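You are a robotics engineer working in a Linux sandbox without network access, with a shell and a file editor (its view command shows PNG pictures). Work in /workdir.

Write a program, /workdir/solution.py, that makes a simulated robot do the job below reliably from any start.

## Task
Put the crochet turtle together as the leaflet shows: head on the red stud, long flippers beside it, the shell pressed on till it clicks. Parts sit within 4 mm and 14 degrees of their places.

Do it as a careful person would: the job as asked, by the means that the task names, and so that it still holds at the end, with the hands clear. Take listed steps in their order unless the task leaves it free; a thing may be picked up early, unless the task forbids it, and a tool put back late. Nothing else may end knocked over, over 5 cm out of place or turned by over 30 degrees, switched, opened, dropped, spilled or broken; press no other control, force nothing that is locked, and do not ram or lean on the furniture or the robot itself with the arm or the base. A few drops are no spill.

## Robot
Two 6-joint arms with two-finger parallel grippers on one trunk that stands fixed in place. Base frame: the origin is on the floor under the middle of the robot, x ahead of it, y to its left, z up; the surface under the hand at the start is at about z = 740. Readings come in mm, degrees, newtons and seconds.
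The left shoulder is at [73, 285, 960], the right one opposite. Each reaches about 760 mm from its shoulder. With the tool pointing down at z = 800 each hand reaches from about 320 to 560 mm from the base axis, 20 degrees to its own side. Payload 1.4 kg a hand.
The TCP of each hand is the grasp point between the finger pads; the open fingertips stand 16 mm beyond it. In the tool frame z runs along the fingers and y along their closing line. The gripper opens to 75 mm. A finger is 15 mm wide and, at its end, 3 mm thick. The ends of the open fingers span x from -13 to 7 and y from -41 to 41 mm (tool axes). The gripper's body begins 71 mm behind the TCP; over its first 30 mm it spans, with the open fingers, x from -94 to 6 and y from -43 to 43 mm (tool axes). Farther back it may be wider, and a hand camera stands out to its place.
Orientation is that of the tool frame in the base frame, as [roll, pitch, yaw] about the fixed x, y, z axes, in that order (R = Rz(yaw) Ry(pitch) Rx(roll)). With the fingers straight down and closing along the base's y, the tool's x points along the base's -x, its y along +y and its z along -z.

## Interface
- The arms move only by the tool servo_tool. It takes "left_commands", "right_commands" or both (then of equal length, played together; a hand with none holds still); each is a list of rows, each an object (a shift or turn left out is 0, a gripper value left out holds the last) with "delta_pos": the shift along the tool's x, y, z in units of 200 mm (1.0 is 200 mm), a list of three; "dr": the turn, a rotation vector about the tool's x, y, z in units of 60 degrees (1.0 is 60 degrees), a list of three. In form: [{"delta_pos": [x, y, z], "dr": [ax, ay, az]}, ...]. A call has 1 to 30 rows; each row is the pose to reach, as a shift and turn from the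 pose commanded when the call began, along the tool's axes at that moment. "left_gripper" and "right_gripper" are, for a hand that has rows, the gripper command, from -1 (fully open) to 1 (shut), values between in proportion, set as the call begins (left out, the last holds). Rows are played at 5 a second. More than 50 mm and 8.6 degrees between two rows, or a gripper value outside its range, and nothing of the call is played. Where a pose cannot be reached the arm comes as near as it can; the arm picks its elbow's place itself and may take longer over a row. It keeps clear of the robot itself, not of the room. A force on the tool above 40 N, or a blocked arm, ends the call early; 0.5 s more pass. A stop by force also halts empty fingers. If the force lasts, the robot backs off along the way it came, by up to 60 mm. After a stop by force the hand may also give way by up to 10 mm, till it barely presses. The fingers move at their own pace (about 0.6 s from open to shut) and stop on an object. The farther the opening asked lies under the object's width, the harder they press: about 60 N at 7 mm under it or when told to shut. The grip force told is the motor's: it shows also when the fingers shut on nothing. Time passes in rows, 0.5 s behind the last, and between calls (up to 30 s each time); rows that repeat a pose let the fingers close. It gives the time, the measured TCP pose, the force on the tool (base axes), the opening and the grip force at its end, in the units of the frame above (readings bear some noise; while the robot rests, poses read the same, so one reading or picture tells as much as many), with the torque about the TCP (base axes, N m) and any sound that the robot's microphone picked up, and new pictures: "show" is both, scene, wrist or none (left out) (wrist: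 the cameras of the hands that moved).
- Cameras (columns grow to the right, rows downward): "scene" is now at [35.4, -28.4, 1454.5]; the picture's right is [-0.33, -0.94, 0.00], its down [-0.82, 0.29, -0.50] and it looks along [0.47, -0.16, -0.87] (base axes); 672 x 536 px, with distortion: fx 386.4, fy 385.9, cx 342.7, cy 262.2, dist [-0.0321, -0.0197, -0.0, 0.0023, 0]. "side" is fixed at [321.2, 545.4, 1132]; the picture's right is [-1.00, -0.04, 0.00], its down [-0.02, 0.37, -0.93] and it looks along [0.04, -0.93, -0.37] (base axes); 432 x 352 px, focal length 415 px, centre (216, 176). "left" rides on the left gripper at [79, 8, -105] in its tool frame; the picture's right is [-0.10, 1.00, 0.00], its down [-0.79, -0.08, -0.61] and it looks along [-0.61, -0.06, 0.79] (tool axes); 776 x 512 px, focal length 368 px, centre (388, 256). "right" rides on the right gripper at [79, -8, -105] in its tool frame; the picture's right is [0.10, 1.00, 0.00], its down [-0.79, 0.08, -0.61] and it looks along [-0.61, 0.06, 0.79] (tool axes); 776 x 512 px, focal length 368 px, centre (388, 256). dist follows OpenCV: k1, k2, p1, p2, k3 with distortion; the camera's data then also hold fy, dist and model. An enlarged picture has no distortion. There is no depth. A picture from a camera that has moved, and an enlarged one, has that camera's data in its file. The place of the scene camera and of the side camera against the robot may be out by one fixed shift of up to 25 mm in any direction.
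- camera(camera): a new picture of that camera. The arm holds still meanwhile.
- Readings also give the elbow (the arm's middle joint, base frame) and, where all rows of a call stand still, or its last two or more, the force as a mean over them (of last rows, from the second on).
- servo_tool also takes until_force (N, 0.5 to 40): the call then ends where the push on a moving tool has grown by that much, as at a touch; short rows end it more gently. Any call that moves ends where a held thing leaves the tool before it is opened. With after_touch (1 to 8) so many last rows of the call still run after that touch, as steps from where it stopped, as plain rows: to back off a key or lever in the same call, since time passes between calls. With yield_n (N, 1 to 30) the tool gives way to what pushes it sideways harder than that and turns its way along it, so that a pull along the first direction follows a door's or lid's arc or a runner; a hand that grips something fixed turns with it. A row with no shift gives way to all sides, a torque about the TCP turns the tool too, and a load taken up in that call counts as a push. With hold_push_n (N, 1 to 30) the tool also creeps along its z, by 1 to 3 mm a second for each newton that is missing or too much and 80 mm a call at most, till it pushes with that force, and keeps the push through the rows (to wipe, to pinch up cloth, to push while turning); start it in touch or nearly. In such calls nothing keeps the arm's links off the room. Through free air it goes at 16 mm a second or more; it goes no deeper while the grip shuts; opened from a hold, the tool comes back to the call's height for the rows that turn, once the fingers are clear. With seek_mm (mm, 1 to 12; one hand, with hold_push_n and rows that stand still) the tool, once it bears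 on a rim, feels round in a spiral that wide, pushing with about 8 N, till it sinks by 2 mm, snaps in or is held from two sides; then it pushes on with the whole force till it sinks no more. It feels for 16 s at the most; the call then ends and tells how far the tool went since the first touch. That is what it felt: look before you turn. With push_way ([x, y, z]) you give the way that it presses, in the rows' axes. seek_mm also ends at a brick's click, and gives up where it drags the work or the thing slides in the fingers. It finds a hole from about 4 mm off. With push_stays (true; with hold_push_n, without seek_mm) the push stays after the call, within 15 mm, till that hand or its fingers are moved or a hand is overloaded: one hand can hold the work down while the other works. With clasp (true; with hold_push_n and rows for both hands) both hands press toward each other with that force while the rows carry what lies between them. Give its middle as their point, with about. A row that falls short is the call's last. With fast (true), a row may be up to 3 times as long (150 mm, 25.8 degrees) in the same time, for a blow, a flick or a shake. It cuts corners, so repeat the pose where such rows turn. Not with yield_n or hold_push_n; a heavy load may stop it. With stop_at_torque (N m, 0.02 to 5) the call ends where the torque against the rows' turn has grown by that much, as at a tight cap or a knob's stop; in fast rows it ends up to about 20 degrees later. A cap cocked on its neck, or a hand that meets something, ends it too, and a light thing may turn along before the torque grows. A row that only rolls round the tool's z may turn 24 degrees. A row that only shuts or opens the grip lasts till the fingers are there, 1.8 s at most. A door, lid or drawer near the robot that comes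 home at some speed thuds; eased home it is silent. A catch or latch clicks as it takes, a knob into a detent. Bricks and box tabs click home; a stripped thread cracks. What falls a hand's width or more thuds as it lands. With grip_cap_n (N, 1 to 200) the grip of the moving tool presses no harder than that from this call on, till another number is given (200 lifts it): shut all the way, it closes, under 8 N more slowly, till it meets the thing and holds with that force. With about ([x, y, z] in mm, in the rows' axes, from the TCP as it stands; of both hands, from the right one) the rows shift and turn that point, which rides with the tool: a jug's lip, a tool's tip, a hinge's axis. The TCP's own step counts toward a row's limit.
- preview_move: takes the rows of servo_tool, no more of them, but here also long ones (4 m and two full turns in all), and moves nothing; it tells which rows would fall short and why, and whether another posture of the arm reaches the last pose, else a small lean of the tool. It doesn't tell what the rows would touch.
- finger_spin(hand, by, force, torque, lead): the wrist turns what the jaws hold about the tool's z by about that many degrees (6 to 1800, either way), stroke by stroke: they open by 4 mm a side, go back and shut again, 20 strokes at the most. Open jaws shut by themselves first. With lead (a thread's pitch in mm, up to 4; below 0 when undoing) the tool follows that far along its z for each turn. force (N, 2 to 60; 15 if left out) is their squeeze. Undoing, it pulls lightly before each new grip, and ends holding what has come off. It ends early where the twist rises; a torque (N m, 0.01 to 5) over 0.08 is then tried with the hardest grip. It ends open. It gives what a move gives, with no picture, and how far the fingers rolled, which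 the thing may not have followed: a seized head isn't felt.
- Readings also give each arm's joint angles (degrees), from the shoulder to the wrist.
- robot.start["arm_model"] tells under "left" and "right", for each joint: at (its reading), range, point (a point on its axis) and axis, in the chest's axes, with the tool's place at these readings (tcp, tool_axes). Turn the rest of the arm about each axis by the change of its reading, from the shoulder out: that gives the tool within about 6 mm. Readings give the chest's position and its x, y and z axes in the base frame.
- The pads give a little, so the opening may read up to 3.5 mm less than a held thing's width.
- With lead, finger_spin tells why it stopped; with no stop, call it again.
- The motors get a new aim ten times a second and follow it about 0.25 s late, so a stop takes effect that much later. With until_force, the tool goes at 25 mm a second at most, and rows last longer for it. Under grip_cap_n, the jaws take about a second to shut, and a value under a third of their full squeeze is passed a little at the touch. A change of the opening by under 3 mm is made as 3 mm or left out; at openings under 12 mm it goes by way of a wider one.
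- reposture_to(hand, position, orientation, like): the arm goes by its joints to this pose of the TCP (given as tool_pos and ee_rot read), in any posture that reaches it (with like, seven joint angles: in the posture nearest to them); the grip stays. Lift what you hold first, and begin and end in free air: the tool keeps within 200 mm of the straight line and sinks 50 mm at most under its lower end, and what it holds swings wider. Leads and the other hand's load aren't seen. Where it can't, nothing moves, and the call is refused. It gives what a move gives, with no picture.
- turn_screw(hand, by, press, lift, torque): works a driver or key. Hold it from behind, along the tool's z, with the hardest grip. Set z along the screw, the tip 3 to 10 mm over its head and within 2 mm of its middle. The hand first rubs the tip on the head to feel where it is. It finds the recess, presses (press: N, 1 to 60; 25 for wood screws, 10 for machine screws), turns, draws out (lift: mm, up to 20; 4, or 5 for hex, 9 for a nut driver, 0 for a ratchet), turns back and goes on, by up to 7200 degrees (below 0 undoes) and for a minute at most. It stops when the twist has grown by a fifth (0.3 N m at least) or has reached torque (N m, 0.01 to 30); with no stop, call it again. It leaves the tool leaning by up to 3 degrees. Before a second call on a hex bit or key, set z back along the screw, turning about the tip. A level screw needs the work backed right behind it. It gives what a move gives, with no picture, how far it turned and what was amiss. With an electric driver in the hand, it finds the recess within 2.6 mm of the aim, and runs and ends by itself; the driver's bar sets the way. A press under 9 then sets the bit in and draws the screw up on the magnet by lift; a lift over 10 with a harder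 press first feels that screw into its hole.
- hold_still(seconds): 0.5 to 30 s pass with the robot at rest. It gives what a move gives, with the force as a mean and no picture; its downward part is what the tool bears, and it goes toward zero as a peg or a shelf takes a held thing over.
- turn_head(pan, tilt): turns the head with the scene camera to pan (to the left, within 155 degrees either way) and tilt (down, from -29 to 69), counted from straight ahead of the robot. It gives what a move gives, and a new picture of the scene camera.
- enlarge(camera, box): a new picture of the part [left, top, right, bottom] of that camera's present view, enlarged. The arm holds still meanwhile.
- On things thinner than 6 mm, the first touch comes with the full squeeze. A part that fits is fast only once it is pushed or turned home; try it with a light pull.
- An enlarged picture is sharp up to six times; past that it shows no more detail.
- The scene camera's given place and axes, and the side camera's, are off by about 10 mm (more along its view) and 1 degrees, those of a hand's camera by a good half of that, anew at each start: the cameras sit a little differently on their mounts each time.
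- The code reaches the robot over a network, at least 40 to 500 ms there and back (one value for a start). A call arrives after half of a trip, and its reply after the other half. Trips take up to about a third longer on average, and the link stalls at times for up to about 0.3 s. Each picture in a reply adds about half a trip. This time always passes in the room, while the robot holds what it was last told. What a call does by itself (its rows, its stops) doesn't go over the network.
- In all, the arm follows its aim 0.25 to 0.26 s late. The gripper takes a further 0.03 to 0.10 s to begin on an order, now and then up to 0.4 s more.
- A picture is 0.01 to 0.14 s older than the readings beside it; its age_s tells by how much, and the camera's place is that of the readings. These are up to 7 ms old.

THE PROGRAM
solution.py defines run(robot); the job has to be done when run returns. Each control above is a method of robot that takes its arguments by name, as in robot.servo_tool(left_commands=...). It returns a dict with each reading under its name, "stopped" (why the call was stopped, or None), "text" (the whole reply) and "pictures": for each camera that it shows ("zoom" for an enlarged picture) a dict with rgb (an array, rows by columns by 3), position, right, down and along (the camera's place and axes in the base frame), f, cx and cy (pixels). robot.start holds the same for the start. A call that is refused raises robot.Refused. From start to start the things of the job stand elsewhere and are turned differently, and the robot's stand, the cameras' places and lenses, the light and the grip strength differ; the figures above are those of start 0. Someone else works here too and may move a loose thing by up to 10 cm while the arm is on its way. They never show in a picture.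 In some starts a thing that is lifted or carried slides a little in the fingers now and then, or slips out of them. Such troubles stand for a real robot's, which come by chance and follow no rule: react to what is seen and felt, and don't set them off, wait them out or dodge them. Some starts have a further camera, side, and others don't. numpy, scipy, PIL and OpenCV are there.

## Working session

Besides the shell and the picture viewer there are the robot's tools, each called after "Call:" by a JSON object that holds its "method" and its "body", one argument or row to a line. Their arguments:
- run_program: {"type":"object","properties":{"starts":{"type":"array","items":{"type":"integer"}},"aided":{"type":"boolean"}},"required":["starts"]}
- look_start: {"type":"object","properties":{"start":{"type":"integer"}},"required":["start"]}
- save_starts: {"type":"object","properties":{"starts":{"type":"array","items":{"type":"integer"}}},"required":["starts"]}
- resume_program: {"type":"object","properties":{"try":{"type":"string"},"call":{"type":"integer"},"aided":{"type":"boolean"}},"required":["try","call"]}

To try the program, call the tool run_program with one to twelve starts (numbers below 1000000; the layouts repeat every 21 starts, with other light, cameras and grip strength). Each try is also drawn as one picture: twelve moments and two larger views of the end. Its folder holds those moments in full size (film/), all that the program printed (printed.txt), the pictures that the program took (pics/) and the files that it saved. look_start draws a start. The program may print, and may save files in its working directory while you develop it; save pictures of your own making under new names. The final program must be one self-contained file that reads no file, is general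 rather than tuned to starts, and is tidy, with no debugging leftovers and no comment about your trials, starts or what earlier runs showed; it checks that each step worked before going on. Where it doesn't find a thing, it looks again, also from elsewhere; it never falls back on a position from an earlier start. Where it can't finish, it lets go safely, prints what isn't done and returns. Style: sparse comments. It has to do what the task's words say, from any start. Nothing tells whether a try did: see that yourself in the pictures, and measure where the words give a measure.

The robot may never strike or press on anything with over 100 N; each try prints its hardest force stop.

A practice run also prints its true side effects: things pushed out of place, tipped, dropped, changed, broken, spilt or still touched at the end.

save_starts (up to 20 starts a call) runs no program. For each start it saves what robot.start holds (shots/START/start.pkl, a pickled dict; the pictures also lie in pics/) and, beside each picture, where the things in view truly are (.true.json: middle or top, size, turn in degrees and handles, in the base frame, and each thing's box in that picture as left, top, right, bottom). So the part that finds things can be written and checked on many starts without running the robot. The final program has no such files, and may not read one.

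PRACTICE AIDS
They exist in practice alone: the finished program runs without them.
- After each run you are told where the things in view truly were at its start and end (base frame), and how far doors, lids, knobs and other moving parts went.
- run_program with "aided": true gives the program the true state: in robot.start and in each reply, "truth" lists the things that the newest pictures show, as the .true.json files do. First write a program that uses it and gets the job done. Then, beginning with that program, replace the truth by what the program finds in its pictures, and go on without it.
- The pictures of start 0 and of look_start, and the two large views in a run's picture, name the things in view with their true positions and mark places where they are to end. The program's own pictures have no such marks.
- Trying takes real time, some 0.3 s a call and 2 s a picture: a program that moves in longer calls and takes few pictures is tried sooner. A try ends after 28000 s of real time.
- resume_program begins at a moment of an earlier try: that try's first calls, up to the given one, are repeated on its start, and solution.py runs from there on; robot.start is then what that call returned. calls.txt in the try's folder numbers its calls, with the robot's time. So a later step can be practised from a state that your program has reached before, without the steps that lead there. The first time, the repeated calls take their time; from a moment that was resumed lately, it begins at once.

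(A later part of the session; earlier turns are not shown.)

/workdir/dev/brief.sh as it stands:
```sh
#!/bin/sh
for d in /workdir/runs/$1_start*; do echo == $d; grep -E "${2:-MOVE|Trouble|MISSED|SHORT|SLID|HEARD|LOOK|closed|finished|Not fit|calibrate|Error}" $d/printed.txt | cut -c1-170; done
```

```bash
cd /workdir; ls; ls src dev; wc -l src/*.py; dev/brief.sh 017 'Trouble|MISSED|SHORT|SLID|LOOK|closed'
```

```text
build.sh
dev
pics
runs
shots
solution.py
src
start0
v
dev:
belly.json
belly.pkl
brief.sh
cal.py
cal2.py
dbg.py
e1.py
e2.py
e3.py
e4.py
e5.py
e6.py
ed.py
eye.py
fingcal.py
finger.json
fitfing.py
fitshape.py
geo.py
head.json
head.pkl
hy2.py
hy3.py
hyst.py
kin.py
lib.py
limbs.pkl
lin.py
lin2.py
lin3.py
lin4.py
linv.py
long.json
long.pkl
plot.py
q1.py
q2.py
q3.py
q4.py
q5.py
rec.py
replay.py
shapes.py
shell.json
shell.pkl
short.json
short.pkl
short.py
show.py
src_v1
src_v2
src_v3
surv_data.py
sz.py
t_plan.py
t_surv.py
tables.pkl
tail.json
tail.pkl
thr.py
tune.py
util.py
wound.py
x0.py

src:
a_shapes.py
b_vision.py
c_hand.py
d_table.py
e_plan.py
f_job.py
  168 src/a_shapes.py
  210 src/b_vision.py
  200 src/c_hand.py
  168 src/d_table.py
  173 src/e_plan.py
  466 src/f_job.py
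 1385 total
== /workdir/runs/017_start22
Trouble: the short flipper isn't where it was seen
[78]  MISSED
[102]  MISSED
[127]  MISSED
[146]  MISSED
[445]  closed 0.58 0.68 [ -0.   -1.1  22.9   0.2   1.  130.9]
== /workdir/runs/017_start28
[91]  MISSED
[169]    SLID 0.77 [-0.8  0.2  2.9  0.3  0.3  0. ] 31.0
[445]  closed 0.69 0.72 [-0.1 -0.6 23.4 -0.5  1.1 26.7]
== /workdir/runs/017_start31
[118]  MISSED
[141]  MISSED
[169]  MISSED
[189]  MISSED
Trouble: the left arm was stopped: stopped in row 3 (left hand): the force on the tool passed its limit at 40 N (the readings are from after the stop); the commanded pose
[524]  closed 0.65 0.60 [  -0.6    1.4   22.8    0.2   -0.6 -121.9]
== /workdir/runs/017_start53
[387]  closed 0.62 0.72 [-0.2 -0.8 23.  -0.5  0.7 75.2]
== /workdir/runs/017_start55
[346]  MISSED
[371]  closed 0.64 0.69 [  0.5   0.4  22.7   0.4   0.6 -58.1]
== /workdir/runs/017_start56
[343]  closed 0.60 0.68 [-0.3 -0.6 22.7 -0.3  0.9 58.6]
```

```bash
cd /workdir; cat src/a_shapes.py src/b_vision.py
```

```text
"""Assembles the crochet turtle: head, long flippers, short flippers, tail, shell.

The head camera surveys the table. Every grasp and every fit is steered by a hand
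camera, in whose pictures the outlines of small 3D models are matched.
Lengths are in mm, angles in degrees, poses are 4 x 4 matrices.
"""
from collections import Counter, namedtuple
from itertools import product

import cv2
import numpy as np
from numpy.linalg import inv, norm
from scipy import ndimage
from scipy.spatial import ConvexHull
from scipy.spatial.transform import Rotation

TABLE = 740.0
FLOOR, STUD_TOP, STUD_RING, RIM_TOP = 10.2, 21.1, 40.0, 21.7
SEATS = [("head", 0), ("long", 54), ("long", -54), ("short", 130), ("short", -130), ("tail", 180)]
NAMES = dict(belly="belly", head="head", long="long flipper", short="short flipper", tail="tail", shell="shell")


class Trouble(Exception):
    pass


# Geometry

def frame(R=None, p=(0, 0, 0)):
    T = np.eye(4)
    T[:3, :3] = np.eye(3) if R is None else R
    T[:3, 3] = p
    return T


def rot(v):
    return cv2.Rodrigues(np.radians(np.asarray(v, float)))[0]


def rotvec(T):
    return Rotation.from_matrix(T[:3, :3]).as_rotvec(degrees=True)


def shift(x=0, y=0, z=0):
    return frame(None, (x, y, z))


def turn(x=0, y=0, z=0):
    return frame(rot([x, y, z]))


def flat(x, y, yaw, z=TABLE):
    return frame(rot([0, 0, yaw]), (x, y, z))


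def apply(T, points):
    """Points moved by a pose, or by each of a stack of poses."""
    return np.asarray(points) @ T[..., :3, :3].swapaxes(-1, -2) + (T[:3, 3] if T.ndim == 2 else T[:, None, :3, 3])


def yaw_of(T):
    return np.degrees(np.arctan2(T[1, 0], T[0, 0]))


def tilt_of(T):
    return np.degrees(np.arccos(np.clip(T[2, 2], -1, 1)))


def wrap(angle):
    return (angle + 180) % 360 - 180


def level(T):
    return flat(T[0, 3], T[1, 3], yaw_of(T))


# Models: sets of convex pieces. A tint is log brightness, log green/red, log blue/green.

TINTS = dict(wood=(-0.5, -0.42, -0.62), green=(-0.8, 0.35, -1.3), red=(-0.8, -1.7, 0.0),
             grey=(0.0, -0.1, -0.15), white=(0.05, -0.1, -0.15), top=(0.3, -0.1, -0.15),
             hole=(-0.5, -0.15, -0.2), cream=(0.0, -0.17, -0.38), red_hole=(-1.1, -1.5, -0.1),
             teal=(-1.1, 1.0, -0.15), yellow=(-0.4, -0.4, -1.4), pink=(-0.6, -1.7, 0.7),
             dark=(-3.5, -0.1, -0.1))
TINT_NAMES, TINT_TABLE = list(TINTS), np.array(list(TINTS.values()))


class Model:
    def __init__(self, pieces):
        self.tints = [TINT_NAMES.index(tint) for tint, _ in pieces]
        self.corners = [points for _, points in pieces]
        self.planes = [np.unique(ConvexHull(v).equations.round(6), axis=0) for v in self.corners]


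def lathe(profile, x=0, y=0, n=20, arc=None):
    a = np.radians(np.linspace(*arc, n) if arc else np.arange(n) * 360 / n)
    return np.concatenate([np.c_[x + r * np.cos(a), y + r * np.sin(a), np.full(n, z)] for r, z in profile])


def disc(r, z, x=0, y=0, n=20):
    return lathe([(r, z - 0.3), (r, z + 0.03)], x, y, n)


def bar(x0, x1, half, z0, z1):
    return np.array([(x, y, z) for x in (x0, x1) for y in (-half, half) for z in (z0, z1)], float)


def seat_pose(angle):
    return turn(z=angle) @ shift(x=STUD_RING)


def belly_model():
    pieces = [("cream", lathe([(55.7, 0), (60, 2.8), (60, FLOOR - 0.05)], n=48)), ("grey", disc(52, FLOOR, n=48)),
              ("white", lathe([(10.5, FLOOR), (10.5, 23)])), ("white", lathe([(5.2, 23), (5.2, 33), (3.8, 35)])),
              ("top", disc(3.8, 35))]
    rim = [(51.9, FLOOR), (51.9, 20.1), (54.7, RIM_TOP), (57.5, RIM_TOP), (60, 20.1), (60, FLOOR - 0.1)]
    angles = sorted(angle % 360 for _, angle in SEATS)
    for angle, following in zip(angles, angles[1:] + [360]):
        x, y = seat_pose(angle)[:2, 3]
        r = 4.0 if angle else 4.8
        pieces.append(("white" if angle else "red", lathe([(r, FLOOR), (r, 18.5), (r - 1.2, STUD_TOP)], x, y)))
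        if angle:
            pieces.append(("top", disc(r - 1.15, STUD_TOP, x, y)))
        ends = np.linspace(angle + 9.35, following - 9.35, 5)
        pieces += [("cream", lathe(rim, n=3, arc=arc)) for arc in zip(ends, ends[1:])]
    return Model(pieces)


def limb_model(end, half, high, middle, power, blunt, taper, red=False):
    """The origin lies on the table under the eyelet, with x towards the crocheted body."""
    u = -np.cos(np.linspace(0.06, np.pi - 0.06, 21))[:, None]
    a = np.radians(np.arange(0, 360, 18))
    girth = (1 - abs(u) ** power) ** (1 / blunt) * (1 + taper * u - 0.03 * u * u)
    x = 23.2 + (u + 1) / 2 * (end - 23.2) + 0 * a
    body = np.stack([x, half * girth * np.cos(a), np.maximum(middle + high * girth * np.sin(a), 0)], -1)
    outer, inner, top, tint = (9.5, 5.9, 16.7, "red") if red else (8.6, 4.38, 17.1, "white")
    pieces = [("green", body.reshape(-1, 3)), (tint, lathe([(outer, 10.9), (outer, top)], n=28)),
              (tint, bar(inner + 1, 31.8, 6.0 if red else 6.5, 10.9, top)),
              ("red_hole" if red else "hole", disc(inner, top + 0.05))]
    if not red:
        pieces += [("top", disc(outer + 0.01, top, n=28)), ("top", bar(inner + 1, 31.81, 6.51, top - 0.3, top + 0.03))]
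    return Model(pieces)


def shell_model():
    dome = [(60.3, 0), (60.3, 3.8), (59.5, 11), (52.1, 21.2), (43.7, 26.9), (30.4, 33.5), (9, 39.4)]
    pieces = [("teal", lathe(dome, n=48)), ("pink", lathe([(11.8, 38.5), (13.5, 43.8), (14.8, 54.8), (9, 60.6)]))]
    for r, z in (60.1, 3.8), (45.9, 25.6):
        cord = [(r + 2.4 * np.cos(b), z + 2.4 * np.sin(b)) for b in np.radians(np.arange(0, 360, 45))]
        pieces += [("yellow", lathe(cord, n=3, arc=(a, a + 20))) for a in range(0, 360, 20)]
    return Model(pieces)


def finger_sections(opening):
    sections = [(-6.2, 6.0, 0.1, 2.7, 12.5), (-28, 5.8, 0.8, 7.5, -13.5), (-51.5, 6.3, 2.4, 23.9, -53.6)]
    one = np.array([[(back, inner, z), (front, inner, z), (front, outer, z), (back + 5, outer, z)]
                    for back, front, inner, outer, z in sections]) + [0, opening / 2, 0]
    return one, one * [1, -1, 1]


def finger_model(opening):
    return Model([("dark", f[i:i + 2].reshape(-1, 3)) for f in finger_sections(opening) for i in (0, 1)])


MODELS = dict(belly=belly_model(), shell=shell_model(),
              head=limb_model(73.0, 20.95, 22.9, 14.7, 1.92, 3.26, 0, red=True),
              long=limb_model(88.7, 15.75, 11.5, 7.9, 2.23, 3.25, -0.15),
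              short=limb_model(62.8, 15.25, 12.2, 8.2, 2.07, 2.99, 0),
              tail=limb_model(65.0, 9.1, 7.95, 8.0, 2.13, 3.22, -0.53))


# Matching models to pictures

class View:
    def __init__(self, picture, pose):
        self.pose, self.back = pose, inv(pose)
        self.f, self.centre = picture["f"], np.array([picture["cx"], picture["cy"]]) - 0.5
        self.size = np.array(picture["rgb"].shape[1::-1])
        self.rgb = cv2.GaussianBlur(picture["rgb"].astype(np.float32), (0, 0), 1.0) + 4

    def project(self, T, points):
        P = apply(self.back @ T, points)
        return P[..., :2] / np.maximum(P[..., 2:], 1) * self.f + self.centre, P[..., 2]

    def inside(self, pixels):
        return ((pixels > 4) & (pixels < self.size - 5)).all(-1)

    def sample(self, pixels):
        pixels = pixels.astype(np.float32)
        return cv2.remap(self.rgb, pixels[..., 0], pixels[..., 1], cv2.INTER_LINEAR, borderMode=cv2.BORDER_REPLICATE)

    def cast(self, things, pixels):
        """Depth and tint of the nearest piece at each pixel."""
        depth, seen = np.full(len(pixels), 1e9), np.zeros(len(pixels), int)
        rays = np.c_[(pixels - self.centre) / self.f, np.ones(len(pixels))]
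        for model, T in things:
            eye = inv(T) @ self.pose
            for corners, planes, tint in zip(model.corners, model.planes, model.tints):
                q = self.project(T, corners)[0]
                i = np.flatnonzero(((pixels >= q.min(0)) & (pixels <= q.max(0))).all(1))
                if len(i):
                    slope = rays[i] @ eye[:3, :3].T @ planes[:, :3].T
                    t = -(planes @ eye[:, 3]) / (slope + 1e-12)
                    near, far = np.where(slope < 0, t, 0).max(1), np.where(slope >= 0, t, 1e9).min(1)
                    hit = (near < far) & (near < depth[i])
                    depth[i[hit]], seen[i[hit]] = near[hit], tint
        return depth, seen

    def outline(self, model, T, others):
        """Visible edge points of a model, their normals in the picture and the change of tint across them."""
        found = []
        for corners, tint in zip(model.corners, model.tints):
            q, depth = self.project(T, corners)
            a = cv2.convexHull(q.astype(np.float32), returnPoints=False)[:, 0]
            b = np.roll(a, -1)
            side = q[b] - q[a]
            length = norm(side, axis=1) + 1e-9
            run = np.r_[0, np.cumsum(length)]
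            count = int(np.clip(run[-1] * depth.mean() / self.f / 1.2, 0, 400)) + 4
            s = (np.arange(count) + 0.5) / count * run[-1]
            i = np.searchsorted(run, s) - 1
            t = ((s - run[i]) / length[i])[:, None]
            found.append(np.c_[corners[a[i]] * (1 - t) + corners[b[i]] * t,
                               side[i, ::-1] * [1, -1] / length[i, None], np.full(count, tint)])
        found = np.concatenate(found)
        found = found[self.inside(self.project(T, found[:, :3])[0])]
        points, normals, own = found[:, :3], found[:, 3:5], found[:, 5]
        q, depth = self.project(T, points)
        nudge = normals * 0.45 * self.f / depth[:, None]
        behind, seen = self.cast([(model, T), *others], np.r_[q - nudge, q + nudge])
        inner, outer = seen.reshape(2, -1)
        change = TINT_TABLE[inner] - TINT_TABLE[outer]
        keep = (inner == own) & (norm(change, axis=1) > 0.1) & (behind[len(q):] > depth - 1)
        keep &= outer != TINT_NAMES.index("dark")
        return points[keep], normals[keep], change[keep]

    def edges(self, T, points, normals, change, reach):
        """The best matching edge within reach of each point, and how clear it is."""
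        q, depth = self.project(T, points)
        scale = self.f / depth.mean()
        pitch = max(0.5, reach * scale / 24)
        k = int(reach * scale / pitch) + 4
        s = np.arange(-k, k + 1) * pitch
        line = q[:, None] + normals[:, None] * s[:, None]
        aside = normals[:, None, ::-1] * [1, -1] * 0.35 * scale
        colours = (self.sample(line) + self.sample(line + aside) + self.sample(line - aside)) / 3
        if reach < 2:
            # The tint's logarithm would shift a blurred edge towards its dark side.
            colours = np.exp(colours / colours.mean(1, keepdims=True))
        p = np.einsum("nsc,nc->ns", tint_of(colours), edge_filter(change))
        d, s = p[:, :-4] + p[:, 1:-3] - p[:, 3:-1] - p[:, 4:], s[2:-2]
        i, j = np.arange(len(d)), np.argmax(d[:, 1:-1] * (1 - 0.4 * (s[1:-1] / s[-1]) ** 2), 1) + 1
        a, b, c = d[i, j - 1], d[i, j], d[i, j + 1]
        at = s[j] + pitch * np.clip(0.5 * (a - c) / np.minimum(a - 2 * b + c, -1e-6), -0.5, 0.5)
        return q + normals * at[:, None], (b >= np.maximum(a, c)) * np.clip(3 * b - 0.2, 0, 1)

    def fit(self, model, T, reaches=(3, 2, 1.2, 0.8), slack=(20, 20, 20, 5, 5, 20), others=()):
        """Refines a pose; the score is the share of the outline that lies on edges."""
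        first, prior = T, 1 / np.array(slack, float) ** 2
        for reach in reaches:
            points, normals, change = self.outline(model, T, others)
            if len(points) < 40:
                return first, 0.0
            goal, clear = self.edges(T, points, normals, change, reach)
            for step in range(6):
                q, depth = self.project(T, points)
                mm = depth.mean() / self.f
                miss = ((goal - q) * normals).sum(1) * mm
                pull = np.c_[normals * self.f, -(normals * (q - self.centre)).sum(1)] / depth[:, None]
                pull = pull @ (self.back @ T)[:3, :3] * mm
                J = np.c_[pull, np.radians(np.cross(points, pull))]
                spread = reach * max(0.15, 0.6 ** (step + 1))
                weight = clear / (1 + (miss / spread) ** 2) ** 2 / spread ** 2 / 6
                home = inv(T) @ first
                x = np.linalg.solve(J.T @ (J * weight[:, None]) + np.diag(prior),
                                    J.T @ (weight * miss) + prior * np.r_[home[:3, 3], rotvec(home)])
                T = T @ frame(rot(x[3:]), x[:3])
        return T, float(np.mean(clear * (abs(miss) < max(0.4, 0.8 * mm))))

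    def scan(self, model, T, span, others):
        """The three likeliest poses within a span of T, sliding and turning a little on the table."""
        points, normals, change = (a[::3] for a in self.outline(model, T, others))
        if len(points) < 15:
            return [T]
        middle, steps = points.mean(0), np.arange(-span, span + 1, 2.5)
        poses = np.array([T @ shift(*middle) @ turn(z=yaw) @ shift(*-middle) for yaw in (-6, 0, 6)])
        poses = (np.array([shift(x, y) for x, y in product(steps, steps)])[:, None] @ poses).reshape(-1, 4, 4)
        q, depth = self.project(poses, points)
        aside = normals * 2 * self.f / depth.mean()
        match = ((tint_of(self.sample(q - aside)) - tint_of(self.sample(q + aside))) * edge_filter(change)).sum(-1)
        score, best = np.clip(match, -0.3, 0.6).mean(1), []
        for _ in range(3):
            best.append(poses[score.argmax()])
            score[norm((poses - best[-1])[:, :2, 3], axis=1) < 8] = -1
        return best

    def search(self, model, T, span, others=(), slack=(20, 20, 20, 2, 2, 20)):
        """As fit, for a part that may be a span away."""
        best = T, 0.0
        for T in self.scan(model, T, span, others) if span else [T]:
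            if span:
                T, _ = self.fit(model, T, (6, 4), np.minimum(slack, (20, 20, 8, slack[3] / 2, slack[4] / 2, 10)), others)
            best = max(best, self.fit(model, T, (4, 2.5, 1.5, 0.9), slack, others), key=by_score)
            if best[1] > 0.55:
                break
        return best


def by_score(found):
    return found[1]


def tint_of(rgb):
    return np.log(np.stack([rgb.mean(-1), rgb[..., 1] / rgb[..., 0], rgb[..., 2] / rgb[..., 1]], -1))


def edge_filter(change):
    """Weights that turn an expected change of tint into 1, going by colour where there is any."""
    coloured = norm(change[:, 1:], axis=1) > 0.15
    change = change * np.where(coloured[:, None], [0.15, 1, 1], [1, 0.3, 0.3])
    return change / (change ** 2).sum(1)[:, None]


def told_pose(picture):
    axes = np.c_[picture["right"], picture["down"], picture["along"]]
    return frame(Rotation.from_matrix(axes).as_matrix(), picture["position"])


def zoom(robot, camera, whole, points):
    """An enlarged picture that takes in the given points (camera axes) as far as the view allows."""
    size = np.array(whole["rgb"].shape[1::-1])
    q = points[:, :2] / np.maximum(points[:, 2:], 20) * whole["f"] + [whole["cx"], whole["cy"]]
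    q = np.clip(q, 0, size)
    half = size / 2 * np.clip((np.ptp(q, axis=0) / size).max(), 0.17, 1)
    middle = np.clip((q.min(0) + q.max(0)) / 2, half, size - half)
    box = [int(round(v)) for v in np.r_[middle - half, middle + half]]
    return robot.enlarge(camera=camera, box=box)["pictures"]["zoom"]


class Calibration:
    """A Kalman filter for an arm's joint offsets and the places of the things that its camera has sighted.

    Things lie level on the table and stay put, so each sighting tells something about the arm.
    """

    def __init__(self):
        self.x = np.zeros(6)
        self.cov = np.diag(np.square([0.7, 1, 1, 1.8, 1.8, 3]))
        self.marks = {}

    @property
    def offsets(self):
        return self.x[:6]

    def forget(self, name):
        self.marks.pop(name, None)

    def mark(self, name, T):
        self.marks[name] = np.arange(3) + len(self.x)
        self.x = np.r_[self.x, T[:2, 3], yaw_of(T)]
        self.cov = np.pad(self.cov, (0, 3))
        self.cov[-3:, -3:] = np.eye(3) * 1e4

    def update(self, name, T, J, noise):
        """J tells how the offsets shift and turn the sighted pose T."""
        for _ in range(2):
            if name not in self.marks:
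                self.mark(name, T)
            x, y, yaw = self.x[self.marks[name]]
            miss = np.r_[x - T[0, 3], y - T[1, 3], TABLE - T[2, 3], np.degrees([T[1, 2], -T[0, 2]]),
                         wrap(yaw - yaw_of(T))]
            H = np.pad(J, ((0, 0), (0, len(self.x) - 6)))
            H[[0, 1, 5], self.marks[name]] = -1
            S = H @ self.cov @ H.T + np.diag(np.square(noise))
            if miss @ np.linalg.solve(S, miss) < 25:
                gain = self.cov @ H.T @ inv(S)
                self.x, self.cov = self.x + gain @ miss, self.cov - gain @ S @ gain.T
                return
            self.forget(name)
```

```bash
cd /workdir; cat src/c_hand.py src/d_table.py
```

```text
# The arms

DOWN = turn(y=180)


class Hand:
    """One arm. Its poses are true ones: readings corrected by the calibration."""

    def __init__(self, robot, name):
        self.robot, self.name, self.calibration = robot, name, Calibration()
        arm = robot.start["arm_model"][name]
        joints = [i for i, (low, high) in enumerate(arm["range"]) if high > low]
        point, tool = np.array(arm["point"])[joints], np.array(arm["tool_axes"])
        wrist = point[5] + tool[2] * ((point[4] - point[5]) @ tool[2])
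        self.base = np.r_[point[0, :2], point[1, 2]] + robot.start["chest position"]
        self.reach_out = norm((point[1] - point[0])[:2])
        self.links = norm(point[2] - point[1]), norm(point[3] - point[2]), norm(wrist - point[3])
        self.tip = tool @ (arm["tcp"] - wrist) * [1, 0, 1]
        self.note(robot.start)
        self.aim = self.read
        # Limits in the geometric angles of joints(); the elbow keeps off its stretched pose.
        spare = np.array(arm["range"])[joints] - np.array(arm["at"])[joints, None]
        self.limits = self.joints(self.read)[:, None] + spare
        self.limits[0], self.limits[4], self.limits[5] = (-110, 110), (-85, 85), arm["range"][joints[5]]
        self.limits[2, 0] = 19
        self.whole = robot.start["pictures"][name]
        self.mount, self.certainty = inv(self.read) @ told_pose(self.whole), 0.4
        self.rest = shift(330, self.base[1], 1130) @ turn(y=-50) @ DOWN
        self.load = self.held = self.clarity = self.origin = self.taken_at = None
        self.clicked = False

    def note(self, reply):
        R = Rotation.from_euler("xyz", reply[self.name + "_ee_rot"], degrees=True).as_matrix()
        self.read = frame(R, reply[self.name + "_tool_pos"])
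        self.opening, self.force = reply[self.name + "_opening"], reply[self.name + "_ft_force"]

    def wrist(self, T):
        return T[..., :3, 3] - T[..., :3, :3] @ self.tip - self.base

    def joints(self, T):
        """Inverse kinematics for a pose or a stack of poses."""
        w, x, z = self.wrist(T), T[..., :3, 0], T[..., :3, 2]
        swing = np.arctan2(w[..., 1], w[..., 0])
        c, s = np.cos(swing), np.sin(swing)
        pitch = np.arctan2(z[..., 0] * c + z[..., 1] * s, z[..., 2]) % (2 * np.pi)
        side = np.arcsin(z[..., 0] * s - z[..., 1] * c)
        hinge = np.stack([np.cos(pitch) * c, np.cos(pitch) * s, -np.sin(pitch)], -1)
        roll = np.arctan2((np.cross(hinge, x) * z).sum(-1), (hinge * x).sum(-1))
        upper, fore, last = self.links
        r = np.hypot(w[..., 0], w[..., 1]) - self.reach_out - last * np.sin(pitch)
        h = w[..., 2] - last * np.cos(pitch)
        elbow = np.arccos(np.clip((r * r + h * h - upper ** 2 - fore ** 2) / (2 * upper * fore), -1, 1))
        shoulder = np.arctan2(r, h) - np.arctan2(fore * np.sin(elbow), upper + fore * np.cos(elbow))
        return np.degrees(np.stack([swing, shoulder, elbow, pitch - shoulder - elbow, side, roll], -1))

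    def outline(self, T, points):
        """Points of the tool at each pose, and with them the side of the forearm that faces the wall."""
        q = np.radians(self.joints(T))
        swing, pitch = q[..., 0], q[..., 1:4].sum(-1)
        link = np.stack([np.sin(pitch) * np.cos(swing), np.sin(pitch) * np.sin(swing), np.cos(pitch)], -1)
        forearm = self.base + self.wrist(T) - self.links[2] * link - [0, 75, 0]
        return np.concatenate([apply(T, points), forearm[..., None, :]], -2)

    def chain(self, q):
        """The tool's pose, and a point and the direction of each joint's axis."""
        steps = [self.base, (self.reach_out, 0, 0), *[(0, 0, link) for link in self.links], (0, 0, 0)]
        T, points, axes = np.eye(4), [], []
        for step, axis, angle in zip(steps, (2, 1, 1, 1, 0, 2), q):
            T = T @ frame(rot(np.eye(3)[axis] * angle), step)
            points.append(T[:3, 3])
            axes.append(T[:3, axis])
        return T @ shift(*self.tip), np.array(points), np.array(axes)

    def corrected(self, T, sign=1):
        q = self.joints(T)
        return self.chain(q + sign * self.calibration.offsets)[0] @ inv(self.chain(q)[0]) @ T

    @property
    def pose(self):
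        return self.corrected(self.read)

    @property
    def lead(self):
        """How far the aim runs ahead of the soft arm."""
        return (self.aim - self.read)[:3, 3]

    def within_reach(self, T):
        q = self.joints(T)
        return self.chain(q + (8 - q[2]) * np.array([0, -0.5, 1, -0.5, 0, 0]))[0] if q[2] < 8 else T

    def spare(self, T):
        """Degrees left to the nearest joint limit."""
        q = self.joints(T)
        read = q - self.calibration.offsets
        left = np.minimum(read - self.limits[:, 0], self.limits[:, 1] - read)
        left[..., 2] = np.minimum(left[..., 2], q[..., 2] - self.limits[2, 0]) / 1.4
        return left.min(-1)

    def play(self, poses, opening=None, **options):
        """Plays poses, given as the robot reads them."""
        if opening is not None:
            options[self.name + "_gripper"] = float(np.clip(1 - opening / 37.5, -1, 1))
        for i in range(0, len(poses), 22):
            chunk = [self.within_reach(T) for T in poses[i:i + 22]]
            rows = [dict(delta_pos=(T[:3, 3] / 200).tolist(), dr=(rotvec(T) / 60).tolist())
                    for T in inv(self.aim) @ chunk]
            reply = self.robot.servo_tool(**{self.name + "_commands": rows}, **options)
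            self.note(reply)
            self.aim = self.read if reply["stopped"] or "out of reach" in reply["text"] else chunk[-1]
            if "out of reach" in reply["text"]: debug('SHORT', reply["text"][reply["text"].index("out of reach"):][:200])  # DEBUG
            if reply.get("heard"): debug('HEARD', reply["heard"])  # DEBUG
            self.clicked |= any(sound in str(reply.get("heard")) for sound in ("snap", "click"))
            if reply["stopped"]:
                raise Trouble(f"the {self.name} arm was stopped: {reply['stopped']}")
            if "leant on" in reply["text"]:
                raise Trouble(f"the {self.name} arm touched something")

    def between(self, a, b, pace):
        """Rows from a to b, with the wrist on an arc round the shoulder."""
        qa, qb, wa, wb = self.joints(a), self.joints(b), self.wrist(a), self.wrist(b)
        dq = qb - qa
        angle = np.hypot(abs(dq[0]) + abs(dq[5]), abs(dq[1:4].sum()) + abs(dq[4]))
        count = int(max((norm(wb - wa) + 1.5 * angle) / pace, angle / 7.5)) + 1
        rows = []
        for t in np.arange(1, count) / count:
            q = qa + t * dq
            R = self.chain(q)[0][:3, :3]
            r = (1 - t) * norm(wa[:2]) + t * norm(wb[:2])
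            w = np.array([r * np.cos(np.radians(q[0])), r * np.sin(np.radians(q[0])), wa[2] + t * (wb[2] - wa[2])])
            rows.append(frame(R, self.base + w + R @ self.tip))
        return rows + [b]

    def path(self, poses, pace):
        return [T for a, b in zip(poses, poses[1:]) for T in self.between(a, b, pace)]

    def go(self, *targets, pace=30, opening=None):
        rows = self.path([self.aim] + [self.corrected(T, -1) for T in targets], pace)
        self.play(rows + rows[-1:], opening)
        if norm((self.read - rows[-1])[:3, 3]) > 30:
            raise Trouble(f"the {self.name} arm fell short")

    def drawn_in(self, T):
        """The same posture of the wrist, in the middle of the arm's working space."""
        w = self.wrist(T)
        swing = turn(z=-22 * np.sign(self.base[1]) - self.joints(T)[0])
        inward = np.r_[w[:2], 0] * (340 / norm(w[:2]) - 1)
        return shift(*self.base) @ swing @ shift(*inward - self.base) @ T

    def nudge(self, T, point=(0, 0, 0), pace=4, opening=None):
        """Turns and shifts the aim by what the tool lacks to the pose T, exactly so for one point of it."""
        want = self.corrected(T, -1)
        R = want[:3, :3] @ self.read[:3, :3].T
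        goal = frame(R, apply(want, point) - R @ apply(self.read, point)) @ self.aim
        self.play(self.between(self.aim, goal, pace) + [goal], opening)

    def creep(self, step, pace=4):
        goal = shift(*step) @ self.aim
        self.play(self.between(self.aim, goal, pace) + [goal])

    def settle(self, T, point=(0, 0, 0), within=(1, 1), tries=4):
        """Works against the joints' friction till a point of the tool is in place, across and in height."""
        for _ in range(tries):
            miss = apply(T, point) - apply(self.pose, point)
            if norm(miss) > 25 or norm(miss[:2]) < within[0] and abs(miss[2]) < within[1]:
                break
            self.creep(0.8 * miss)

    def grip(self, opening, rows=3, **options):
        self.play([self.aim] * rows, opening, **options)

    def look(self, points):
        picture = zoom(self.robot, self.name, self.whole, apply(inv(self.pose @ self.mount), points))
        return View(picture, self.pose @ self.mount)

    def fingers(self):
        return finger_model(self.opening), self.pose

    def calibrate(self):
        """Finds where the camera sits from the outline of the open fingers; returns whether that was clear."""
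        view = self.look(apply(self.pose, bar(-40, 15, 70, -30, 25)))
        model, slack = finger_model(self.opening), (12, 12, 12, 0.4, 0.4, 0.4)
        for (x, y), z in product([(0, 0), (6, 0), (-6, 0), (0, 6), (0, -6)], (0, 10, -10, 20, -20)):
            T, _ = view.fit(model, view.pose @ shift(x, y, z) @ view.back @ self.pose, (12, 8, 5), slack)
            T, score = view.fit(model, T, (4, 2.5, 1.5, 0.9), slack)
            if score > self.certainty:
                self.mount, self.certainty = inv(T) @ view.pose, score
            if score > 0.58:
                break
        debug('calibrate', self.name, self.certainty, self.mount[:3, 3])  # DEBUG
        return self.certainty > 0.54

    def learn(self, name, T, noise):
        """Feeds a sighting to the calibration and returns it as it reads afterwards."""
        relative = inv(self.pose) @ T
        _, points, axes = self.chain(self.joints(self.pose))
        J = np.c_[np.radians(np.cross(axes, T[:3, 3] - points)), axes].T
        self.calibration.update(name, T, J, noise)
        return self.pose @ relative


# Surveying the table

# Circles x, radius and height that cover each part.
FOOTPRINTS = dict(head=[(0, 10, 17), (15, 8, 17), (43, 20, 38), (53, 20, 38)],
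                  long=[(0, 9, 17), (15, 7, 17), (38, 15, 20), (55, 16, 20), (75, 14, 19)],
                  short=[(0, 9, 17), (15, 7, 17), (38, 15, 21), (48, 15, 21)],
                  tail=[(0, 9, 17), (15, 7, 17), (33, 11, 17), (46, 9, 16), (59, 6, 13)],
                  belly=[(0, 60, 23), (0, 11, 35)], shell=[(0, 63, 20), (0, 50, 33), (0, 32, 40), (0, 15, 61)])
# Hues of the top view, relative to the table's wood.
HUES = dict(wood=(0, 0), green=(0.57, -0.53), white=(0.22, 0.35), teal=(1.22, 0.34), red=(-1.0, 0.5))
CELL = 2.0
XS, YS = np.arange(140, 780, CELL), np.arange(-700, 460, CELL)
GRID = np.stack(np.broadcast_arrays(XS[:, None], YS, TABLE + 10), -1)
PLATE_FRONT, PLATE_TOP = 186, 852
UPRIGHT = (20, 20, 0.5, 0.3, 0.3, 20)


class Part:
    def __init__(self, kind, pose):
        self.kind, self.pose, self.name, self.model = kind, pose, NAMES[kind], MODELS[kind]

    def circles(self):
        return np.array([[*apply(self.pose, (x, 0, high)), r] for x, r, high in FOOTPRINTS[self.kind]])

    def skirt(self):
        """Points round the part's foot, in its own frame."""
        return np.concatenate([lathe([(r, 0)], x, n=int(6 + r / 3)) for x, r, _ in FOOTPRINTS[self.kind]])

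    def middle(self):
        return apply(self.pose, self.skirt()).mean(0)


def limb_at(belly, seat):
    return Part(seat[0], belly @ seat_pose(seat[1]))


def gap(points, parts):
    """How far each set of points keeps from the parts."""
    least = np.full(points.shape[:-2], 1e3)
    for x, y, top, r in (circle for part in parts for circle in part.circles()):
        across = np.hypot(points[..., 0] - x, points[..., 1] - y) - r
        least = np.minimum(least, np.maximum(across, points[..., 2] - top).min(-1))
    return least


def top_view(views):
    """A mask over GRID for each hue; later pictures cover earlier ones."""
    label = np.full(GRID.shape[:2], -1)
    for view in views:
        q, depth = view.project(np.eye(4), GRID)
        tint = tint_of(view.sample(q))
        seen = view.inside(q) & (depth > 50)
        seen &= tint[..., 0] > np.median(tint[seen][:, 0]) - 2
        core = seen & (abs(GRID[..., 0] - 400) < 130) & (abs(GRID[..., 1]) < 400)
        hue = tint[seen][:, 1:] - np.median(tint[core][:, 1:], axis=0)
        label[seen] = norm(hue[:, None] - np.array(list(HUES.values())), axis=2).argmin(1)
    return {name: label == i for i, name in enumerate(HUES)}


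def share(mask, points):
    """The share of each set of points that falls on the mask."""
    i = np.clip(np.rint((points[..., 0] - XS[0]) / CELL), 0, len(XS) - 1).astype(int)
    j = np.clip(np.rint((points[..., 1] - YS[0]) / CELL), 0, len(YS) - 1).astype(int)
    return mask[i, j].mean(-1)


class Table:
    """The parts in the given views, and the table's bounds: wall, near edge and the leaflets' foot.

    The belly's last known pose stands in for it while the shell hides it.
    """

    def __init__(self, views, filled, last_belly=None):
        self.wood = top_view(views)["wood"]
        labels, _ = ndimage.label(ndimage.binary_opening(self.wood, np.ones((5, 5))))
        top = labels == np.bincount(labels.ravel(), labels.ravel() > 0).argmax()
        self.near = np.median(XS[top[:, abs(YS) < 300].argmax(0)])
        self.wall = np.percentile(YS[top[abs(XS - self.near - 160) < 130].argmax(1)], 65)
        self.far = ndimage.grey_opening(ndimage.grey_closing((top * XS[:, None]).max(0), 70), 50)
        self.far[YS < self.wall + 30] = np.interp(self.wall + 30, YS, self.far)
        self.filled, self.last_belly = filled, last_belly
        self.belly, self.shell, self.seated, self.loose = None, None, {}, []
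        self.add(views)

    def add(self, views):
        """Adds the missing parts that these views show."""
        inside = (GRID[..., 0] > self.near) & (GRID[..., 0] < self.far) & (GRID[..., 1] > self.wall)
        self.views, self.masks = views, {name: mask & inside for name, mask in top_view(views).items()}
        self.shell = self.shell or self.find_shell()
        self.belly = self.belly or self.find_belly()
        if self.belly:
            for seat in self.filled:
                limb = limb_at(self.belly.pose, seat)
                green = share(self.masks["green"], apply(limb.pose, lathe([(3, 0), (7, 0)], 43)))
                if green > 0.3 or self.covered(limb):
                    self.seated.setdefault(seat, limb)
            self.loose += self.find_limbs()

    def complete(self):
        return len(self.parts()) == len(SEATS) + 2

    def covered(self, part):
        return bool(self.shell) and gap(apply(part.pose, part.skirt()), [self.shell]) < -15

    def parts(self, *without):
        parts = [self.belly, self.shell, *self.seated.values(), *self.loose]
        return [part for part in parts if part and part not in without]

    def view_of(self, T):
        return min(self.views, key=lambda view: abs(view.project(T, (0, 0, 0))[0] / view.size - 0.5).max())

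    def match(self, kind, T, slack=UPRIGHT):
        return self.view_of(T).fit(MODELS[kind], T, (8, 5, 3, 2, 1.5), slack)

    def disc_of(self, mask, radius, least):
        kernel = cv2.getStructuringElement(cv2.MORPH_ELLIPSE, (int(radius / CELL) * 2 + 1,) * 2)
        cover = cv2.filter2D(mask.astype(np.float32), -1, kernel / kernel.sum())
        return GRID.reshape(-1, 3)[cover.argmax(), :2] if cover.max() > least else None

    def find_belly(self):
        centre = self.disc_of(self.masks["white"] | self.masks["red"], 58, 0.55)
        if centre is not None:
            poses = [flat(*centre, yaw) for yaw in range(0, 360, 4)]
            stud = lathe([(2, 0), (4, 0), (7, 0)], STUD_RING, n=8)
            red = share(self.masks["red"], np.array([apply(T, stud) for T in poses]))
            if red.max() > 0.1:
                return Part("belly", self.match("belly", poses[red.argmax()])[0])
        if self.last_belly is not None and self.covered(Part("belly", self.last_belly)):
            return Part("belly", self.last_belly)

    def find_shell(self):
        centre = self.disc_of(self.masks["teal"] & (GRID[..., 1] < 400), 62, 0.55)
        if centre is not None:
            return Part("shell", flat(*self.match("shell", flat(*centre, 0))[0][:2, 3], 0))

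    def find_limbs(self):
        """Lays each kind of limb, turned every way, on the green patches."""
        green = self.masks["green"]
        centres = GRID[::2, ::2][(ndimage.distance_transform_edt(green) * CELL > 5)[::2, ::2]]
        guesses = []
        for kind in dict(SEATS):
            body = MODELS[kind].corners[0]
            rim = body[ConvexHull(body[:, :2]).vertices] * [1, 1, 0]
            middle = (rim.max(0) + rim.min(0)) / 2
            out = (rim - middle) / norm(rim - middle, axis=1)[:, None]
            tab = np.array([(x, y, 0) for x in (6, 10, 14, 18) for y in (-4, 0, 4)])
            for yaw in range(0, 360, 10):
                def on(mask, points):
                    return share(mask, centres[:, None] + apply(turn(z=yaw), points - middle))
                score = on(green, rim - 2 * out) - on(green, rim + 5 * out)
                score += 0.6 * on(self.masks["red" if kind == "head" else "white"], tab)
                guesses += [(score[i], kind, *centres[i, :2], yaw, middle) for i in np.flatnonzero(score > 0.75)]
        limbs, taken = [], [*self.seated.values(), *self.loose]
        for _, kind, x, y, yaw, middle in sorted(guesses, key=lambda guess: -guess[0]):
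            wanted = sum(name == kind for name, _ in SEATS) - sum(limb.kind == kind for limb in taken)
            if wanted and gap(np.array([[x, y, TABLE]]), taken) > 3:
                taken.append(Part(kind, flat(x, y, yaw) @ shift(*-middle)))
                limbs.append(Part(kind, level(self.match(kind, taken[-1].pose)[0])))
        return limbs

    def room(self, points):
        """How far each set of points keeps from the wall, the leaning leaflets and the robot's plate."""
        x, y, z = np.moveaxis(points, -1, 0)
        leaflet = 0.8 * (np.interp(y, YS, self.far) + 0.55 * (z - TABLE) - x)
        plate = np.maximum(x - PLATE_FRONT, z - PLATE_TOP)
        return np.min([y - self.wall - 12, leaflet - 8, plate], axis=(0, -1))
```

```bash
cd /workdir; cat src/e_plan.py
```

```text
# Planning

# Where each part is gripped: how far along it, its width there, the height of the fingertips.
GRIPS = dict(head=(47, 42, 9.5), long=(47, 31, 3.5), short=(43, 30, 3.5), tail=(35, 20, 3),
             belly=(0, 21, 13), shell=(0, 28, 42))
FINGERTIP, STAND_OFF = 12.5, 55
LEANS = list(product((0, -15, 15, -30, 30), (0, -12, 12, -23, 23)))
Move = namedtuple("Move", "hand grasp part goal seat", defaults=[None])


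class Grasp:
    def __init__(self, kind, yaw=0, pitch=0, roll=0):
        x, self.width, z = GRIPS[kind]
        z += 6 * np.sin(np.radians(abs(pitch))) + self.width / 2 * np.sin(np.radians(abs(roll)))
        self.pose = shift(x, 0, z) @ turn(z=yaw) @ turn(x=roll) @ turn(y=pitch) @ DOWN @ shift(z=-FINGERTIP)
        self.opening = self.width + 15
        self.cost = abs(pitch) / 25 + abs(roll) / 7
        self.key = kind, yaw, pitch, roll


def grasps(kind, leans=((0, 0),)):
    yaws = range(0, 360, 20) if kind in ("belly", "shell") else (0, 180)
    return [Grasp(kind, yaw, *lean) for lean in leans for yaw in yaws]


def hand_outline(opening):
    """Points on the fingers, the gripper's body, the camera and the wrist."""
    y = opening / 2
    half = np.array([(-6, y + 3, FINGERTIP), (6, y + 3, FINGERTIP), (0, y, FINGERTIP), (6, y + 8, -13),
                     (-28, y + 8, -13), (-40, y + 14, -29), (-51, y + 20, -45), (6, y + 20, -45), (-70, 30, -39),
                     (-94, 43, -57), (-94, 0, -57), (6, 43, -71), (100, 22, -105), (-44, 50, -166), (-94, 30, -166)])
    return np.r_[half, half * [1, -1, 1]]


def places(xs, ys, yaws):
    return np.array([flat(*place) for place in product(xs, ys, yaws)])


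class Planner:
    """Chooses the next move. Costs count roughly in moves; inf stands for impossible."""

    def __init__(self, table, hands, failures):
        self.table, self.hands, self.failures = table, hands, failures
        self.todo = [seat for seat in SEATS if seat not in table.seated]

    def cost(self, hand, grasp, poses, obstacles=(), spare_needed=2):
        tools = poses @ grasp.pose
        spare = np.minimum(hand.spare(tools), hand.spare(tools @ shift(z=-STAND_OFF)))
        points = hand.outline(tools, hand_outline(grasp.opening))
        above = hand.outline(tools @ shift(z=-STAND_OFF), hand_outline(grasp.opening))
        clear = np.min([gap(points, obstacles), self.table.room(points), self.table.room(above)], axis=0)
        cost = grasp.cost + np.maximum(0, 14 - spare) / 10 + np.maximum(0, 8 - clear) / 8
        cost += 0.7 * self.failures[hand.name, grasp.key]
        return np.where((spare > spare_needed) & (clear > -3), cost, np.inf)

    def ways(self, part, choice):
        """Cost, hand and grasp of the ways to take a part, the best first."""
        ways = [(self.cost(hand, grasp, part.pose, self.table.parts(part)), hand, grasp)
                for hand in self.hands for grasp in choice]
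        return sorted((way for way in ways if way[0] < np.inf), key=lambda way: way[0])

    def seat_costs(self, bellies, seat, spare_needed=2):
        """For each hand, the cost of filling a seat with the belly at these poses."""
        poses = bellies @ seat_pose(seat[1])
        supported = (poses @ shift(x=50))[..., 0, 3] > self.table.near + 12
        fits = supported & (self.table.room(apply(poses, limb_at(np.eye(4), seat).skirt())) > 0)
        costs = [self.cost(hand, Grasp(seat[0]), poses, (), spare_needed) for hand in self.hands]
        return np.where(fits, costs, np.inf)

    def in_the_way(self, part, bellies, seats):
        """Whether a part lies where the belly, these limbs or the fingers that bring them have to go."""
        points = [self.table.belly.skirt()]
        for seat in seats:
            limb, grasp = limb_at(np.eye(4), seat), Grasp(seat[0])
            points += [apply(limb.pose, limb.skirt()), apply(limb.pose @ grasp.pose, hand_outline(grasp.opening))]
        return gap(apply(bellies, np.concatenate(points)), [part]) < 7

    def relay(self, part, site):
        """Moves a part to a free spot, if possible one from which it can go straight to its seat."""
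        table = self.table
        spots = places(np.arange(table.near + 15, 600, 25), np.arange(table.wall + 40, 400, 25), range(0, 360, 30))
        turtle = [Part("belly", site)] + [limb_at(site, seat) for seat in SEATS]
        obstacles = table.parts(part) + turtle
        skirts = apply(spots, part.skirt())
        free = (skirts[..., 0].min(1) > table.near + 10) & (table.room(skirts) > 12)
        free &= share(table.wood, skirts) > 0.8
        spots, clear = spots[free], gap(skirts[free], obstacles)
        spots, clear = spots[clear > 16], clear[clear > 16]
        ways = self.ways(part, grasps(part.kind, LEANS))[:10]
        if not ways or not len(spots):
            raise Trouble(f"no way to move the {part.name} was found")
        seats = [seat for seat in self.todo if seat[0] == part.kind][:1]
        finishers = self.seat_costs(site, seats[0]) if seats else [
            min(self.cost(hand, grasp, site) for grasp in grasps(part.kind)) for hand in self.hands]
        ready, onward = np.full(len(spots), 20.0), []
        for hand, finish in zip(self.hands, finishers):
            costs = [self.cost(hand, grasp, spots, obstacles, 6) for grasp in grasps(part.kind)]
            ready = np.minimum(ready, finish + (costs[0] if seats else np.min(costs, axis=0)))
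            onward += costs
        value = np.min([ready] + [1.5 + cost + (cost + ready).min() for cost in onward], axis=0)
        value += np.maximum(0, 35 - clear) / 40
        value += sum(norm((spots - T)[:, :2, 3], axis=1) for T in (part.pose, site)) / 600
        totals = np.array([value + cost + self.cost(hand, grasp, spots, obstacles, 6) for cost, hand, grasp in ways])
        i, j = np.unravel_index(totals.argmin(), totals.shape)
        if totals[i, j] == np.inf:
            raise Trouble(f"no free spot for the {part.name} was found")
        return Move(*ways[i][1:], part, spots[j])

    def move_belly(self):
        """Takes the bare belly to where its seats are within reach, after clearing that place."""
        table, belly = self.table, self.table.belly
        if table.seated:
            return self.relay(list(table.seated.values())[-1], belly.pose)
        sites = places(np.arange(table.near + 70, 500, 12), range(-180, 181, 20), range(0, 360, 8))
        costs = np.array([self.seat_costs(sites, seat, 6) for seat in SEATS])
        easiest = costs.min(1)
        total = np.minimum(easiest, 6).sum(0) + easiest[0]
        best = total.argsort()[:1500]
        sites, costs, total = sites[best], costs[..., best], total[best]
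        others = table.parts(belly)
        for part in others:
            own = [i for i, seat in enumerate(SEATS) if seat[0] == part.kind]
            direct = np.zeros(len(sites), bool)
            for _, hand, _ in self.ways(part, [Grasp(part.kind)]):
                direct |= (costs[own, self.hands.index(hand)] < np.inf).any(0)
            total += 0.5 * ~direct + self.in_the_way(part, sites, SEATS) * (0.5 + 0.5 * direct if own else 2)
        total += norm((sites - belly.pose)[:, :2, 3], axis=1) / 300
        ways = self.ways(belly, grasps("belly", LEANS[::5]))[:40]
        totals = np.array([total + cost + self.cost(hand, grasp, sites, (), 6) for cost, hand, grasp in ways])
        if not ways or totals.min() == np.inf:
            raise Trouble("no place for the belly was found")
        i, j = np.unravel_index(totals.argmin(), totals.shape)
        for part in others:
            if self.in_the_way(part, sites[j], []):
                return self.relay(part, sites[j])
        return Move(*ways[i][1:], belly, sites[j])

    def next_move(self):
        table, belly = self.table, self.table.belly.pose
        if any(table.covered(part) for part in table.parts(table.shell)):
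            return self.relay(table.shell, belly)
        if not self.todo:
            return self.shell_move()
        costs = np.array([self.seat_costs(belly, seat, 0.5 if table.seated else 3) for seat in self.todo])
        debug('seat costs', costs.T.round(1).tolist())  # DEBUG
        if costs.min(1).max() == np.inf:
            return self.move_belly()
        seat, finish = self.todo[0], dict(zip(self.hands, costs[0]))
        blockers = [part for part in table.parts(table.belly, *table.seated.values())
                    if self.in_the_way(part, belly, [seat])]
        limbs = [limb for limb in table.loose if limb.kind == seat[0]]
        if not limbs:
            raise Trouble(f"the {NAMES[seat[0]]} wasn't found")
        options = [(cost + finish[hand], Move(hand, grasp, limb, belly, seat))
                   for limb in limbs if set(blockers) <= {limb}
                   for cost, hand, grasp in self.ways(limb, [Grasp(seat[0])])]
        cost, move = min(options, key=lambda option: option[0], default=(np.inf, None))
        return move if cost < costs[0].min() + 2 else self.relay((blockers or limbs)[0], belly)

    def shell_move(self):
        shell, belly = self.table.shell, self.table.belly.pose
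        if not shell:
            raise Trouble("the shell wasn't found")
        goals = places(belly[:1, 3], belly[1:2, 3], range(0, 360, 10))
        options = []
        for cost, hand, grasp in self.ways(shell, grasps("shell")):
            rolls = abs(hand.joints(goals @ grasp.pose)[:, 5]) + abs(hand.joints(shell.pose @ grasp.pose)[5])
            totals = cost + self.cost(hand, grasp, shift(z=RIM_TOP) @ goals, (), 4) + rolls / 200
            options.append((totals.min(), Move(hand, grasp, shell, goals[totals.argmin()], "shell")))
        cost, move = min(options, key=lambda option: option[0], default=(np.inf, None))
        return move if cost < 4 else self.relay(shell, belly)
```

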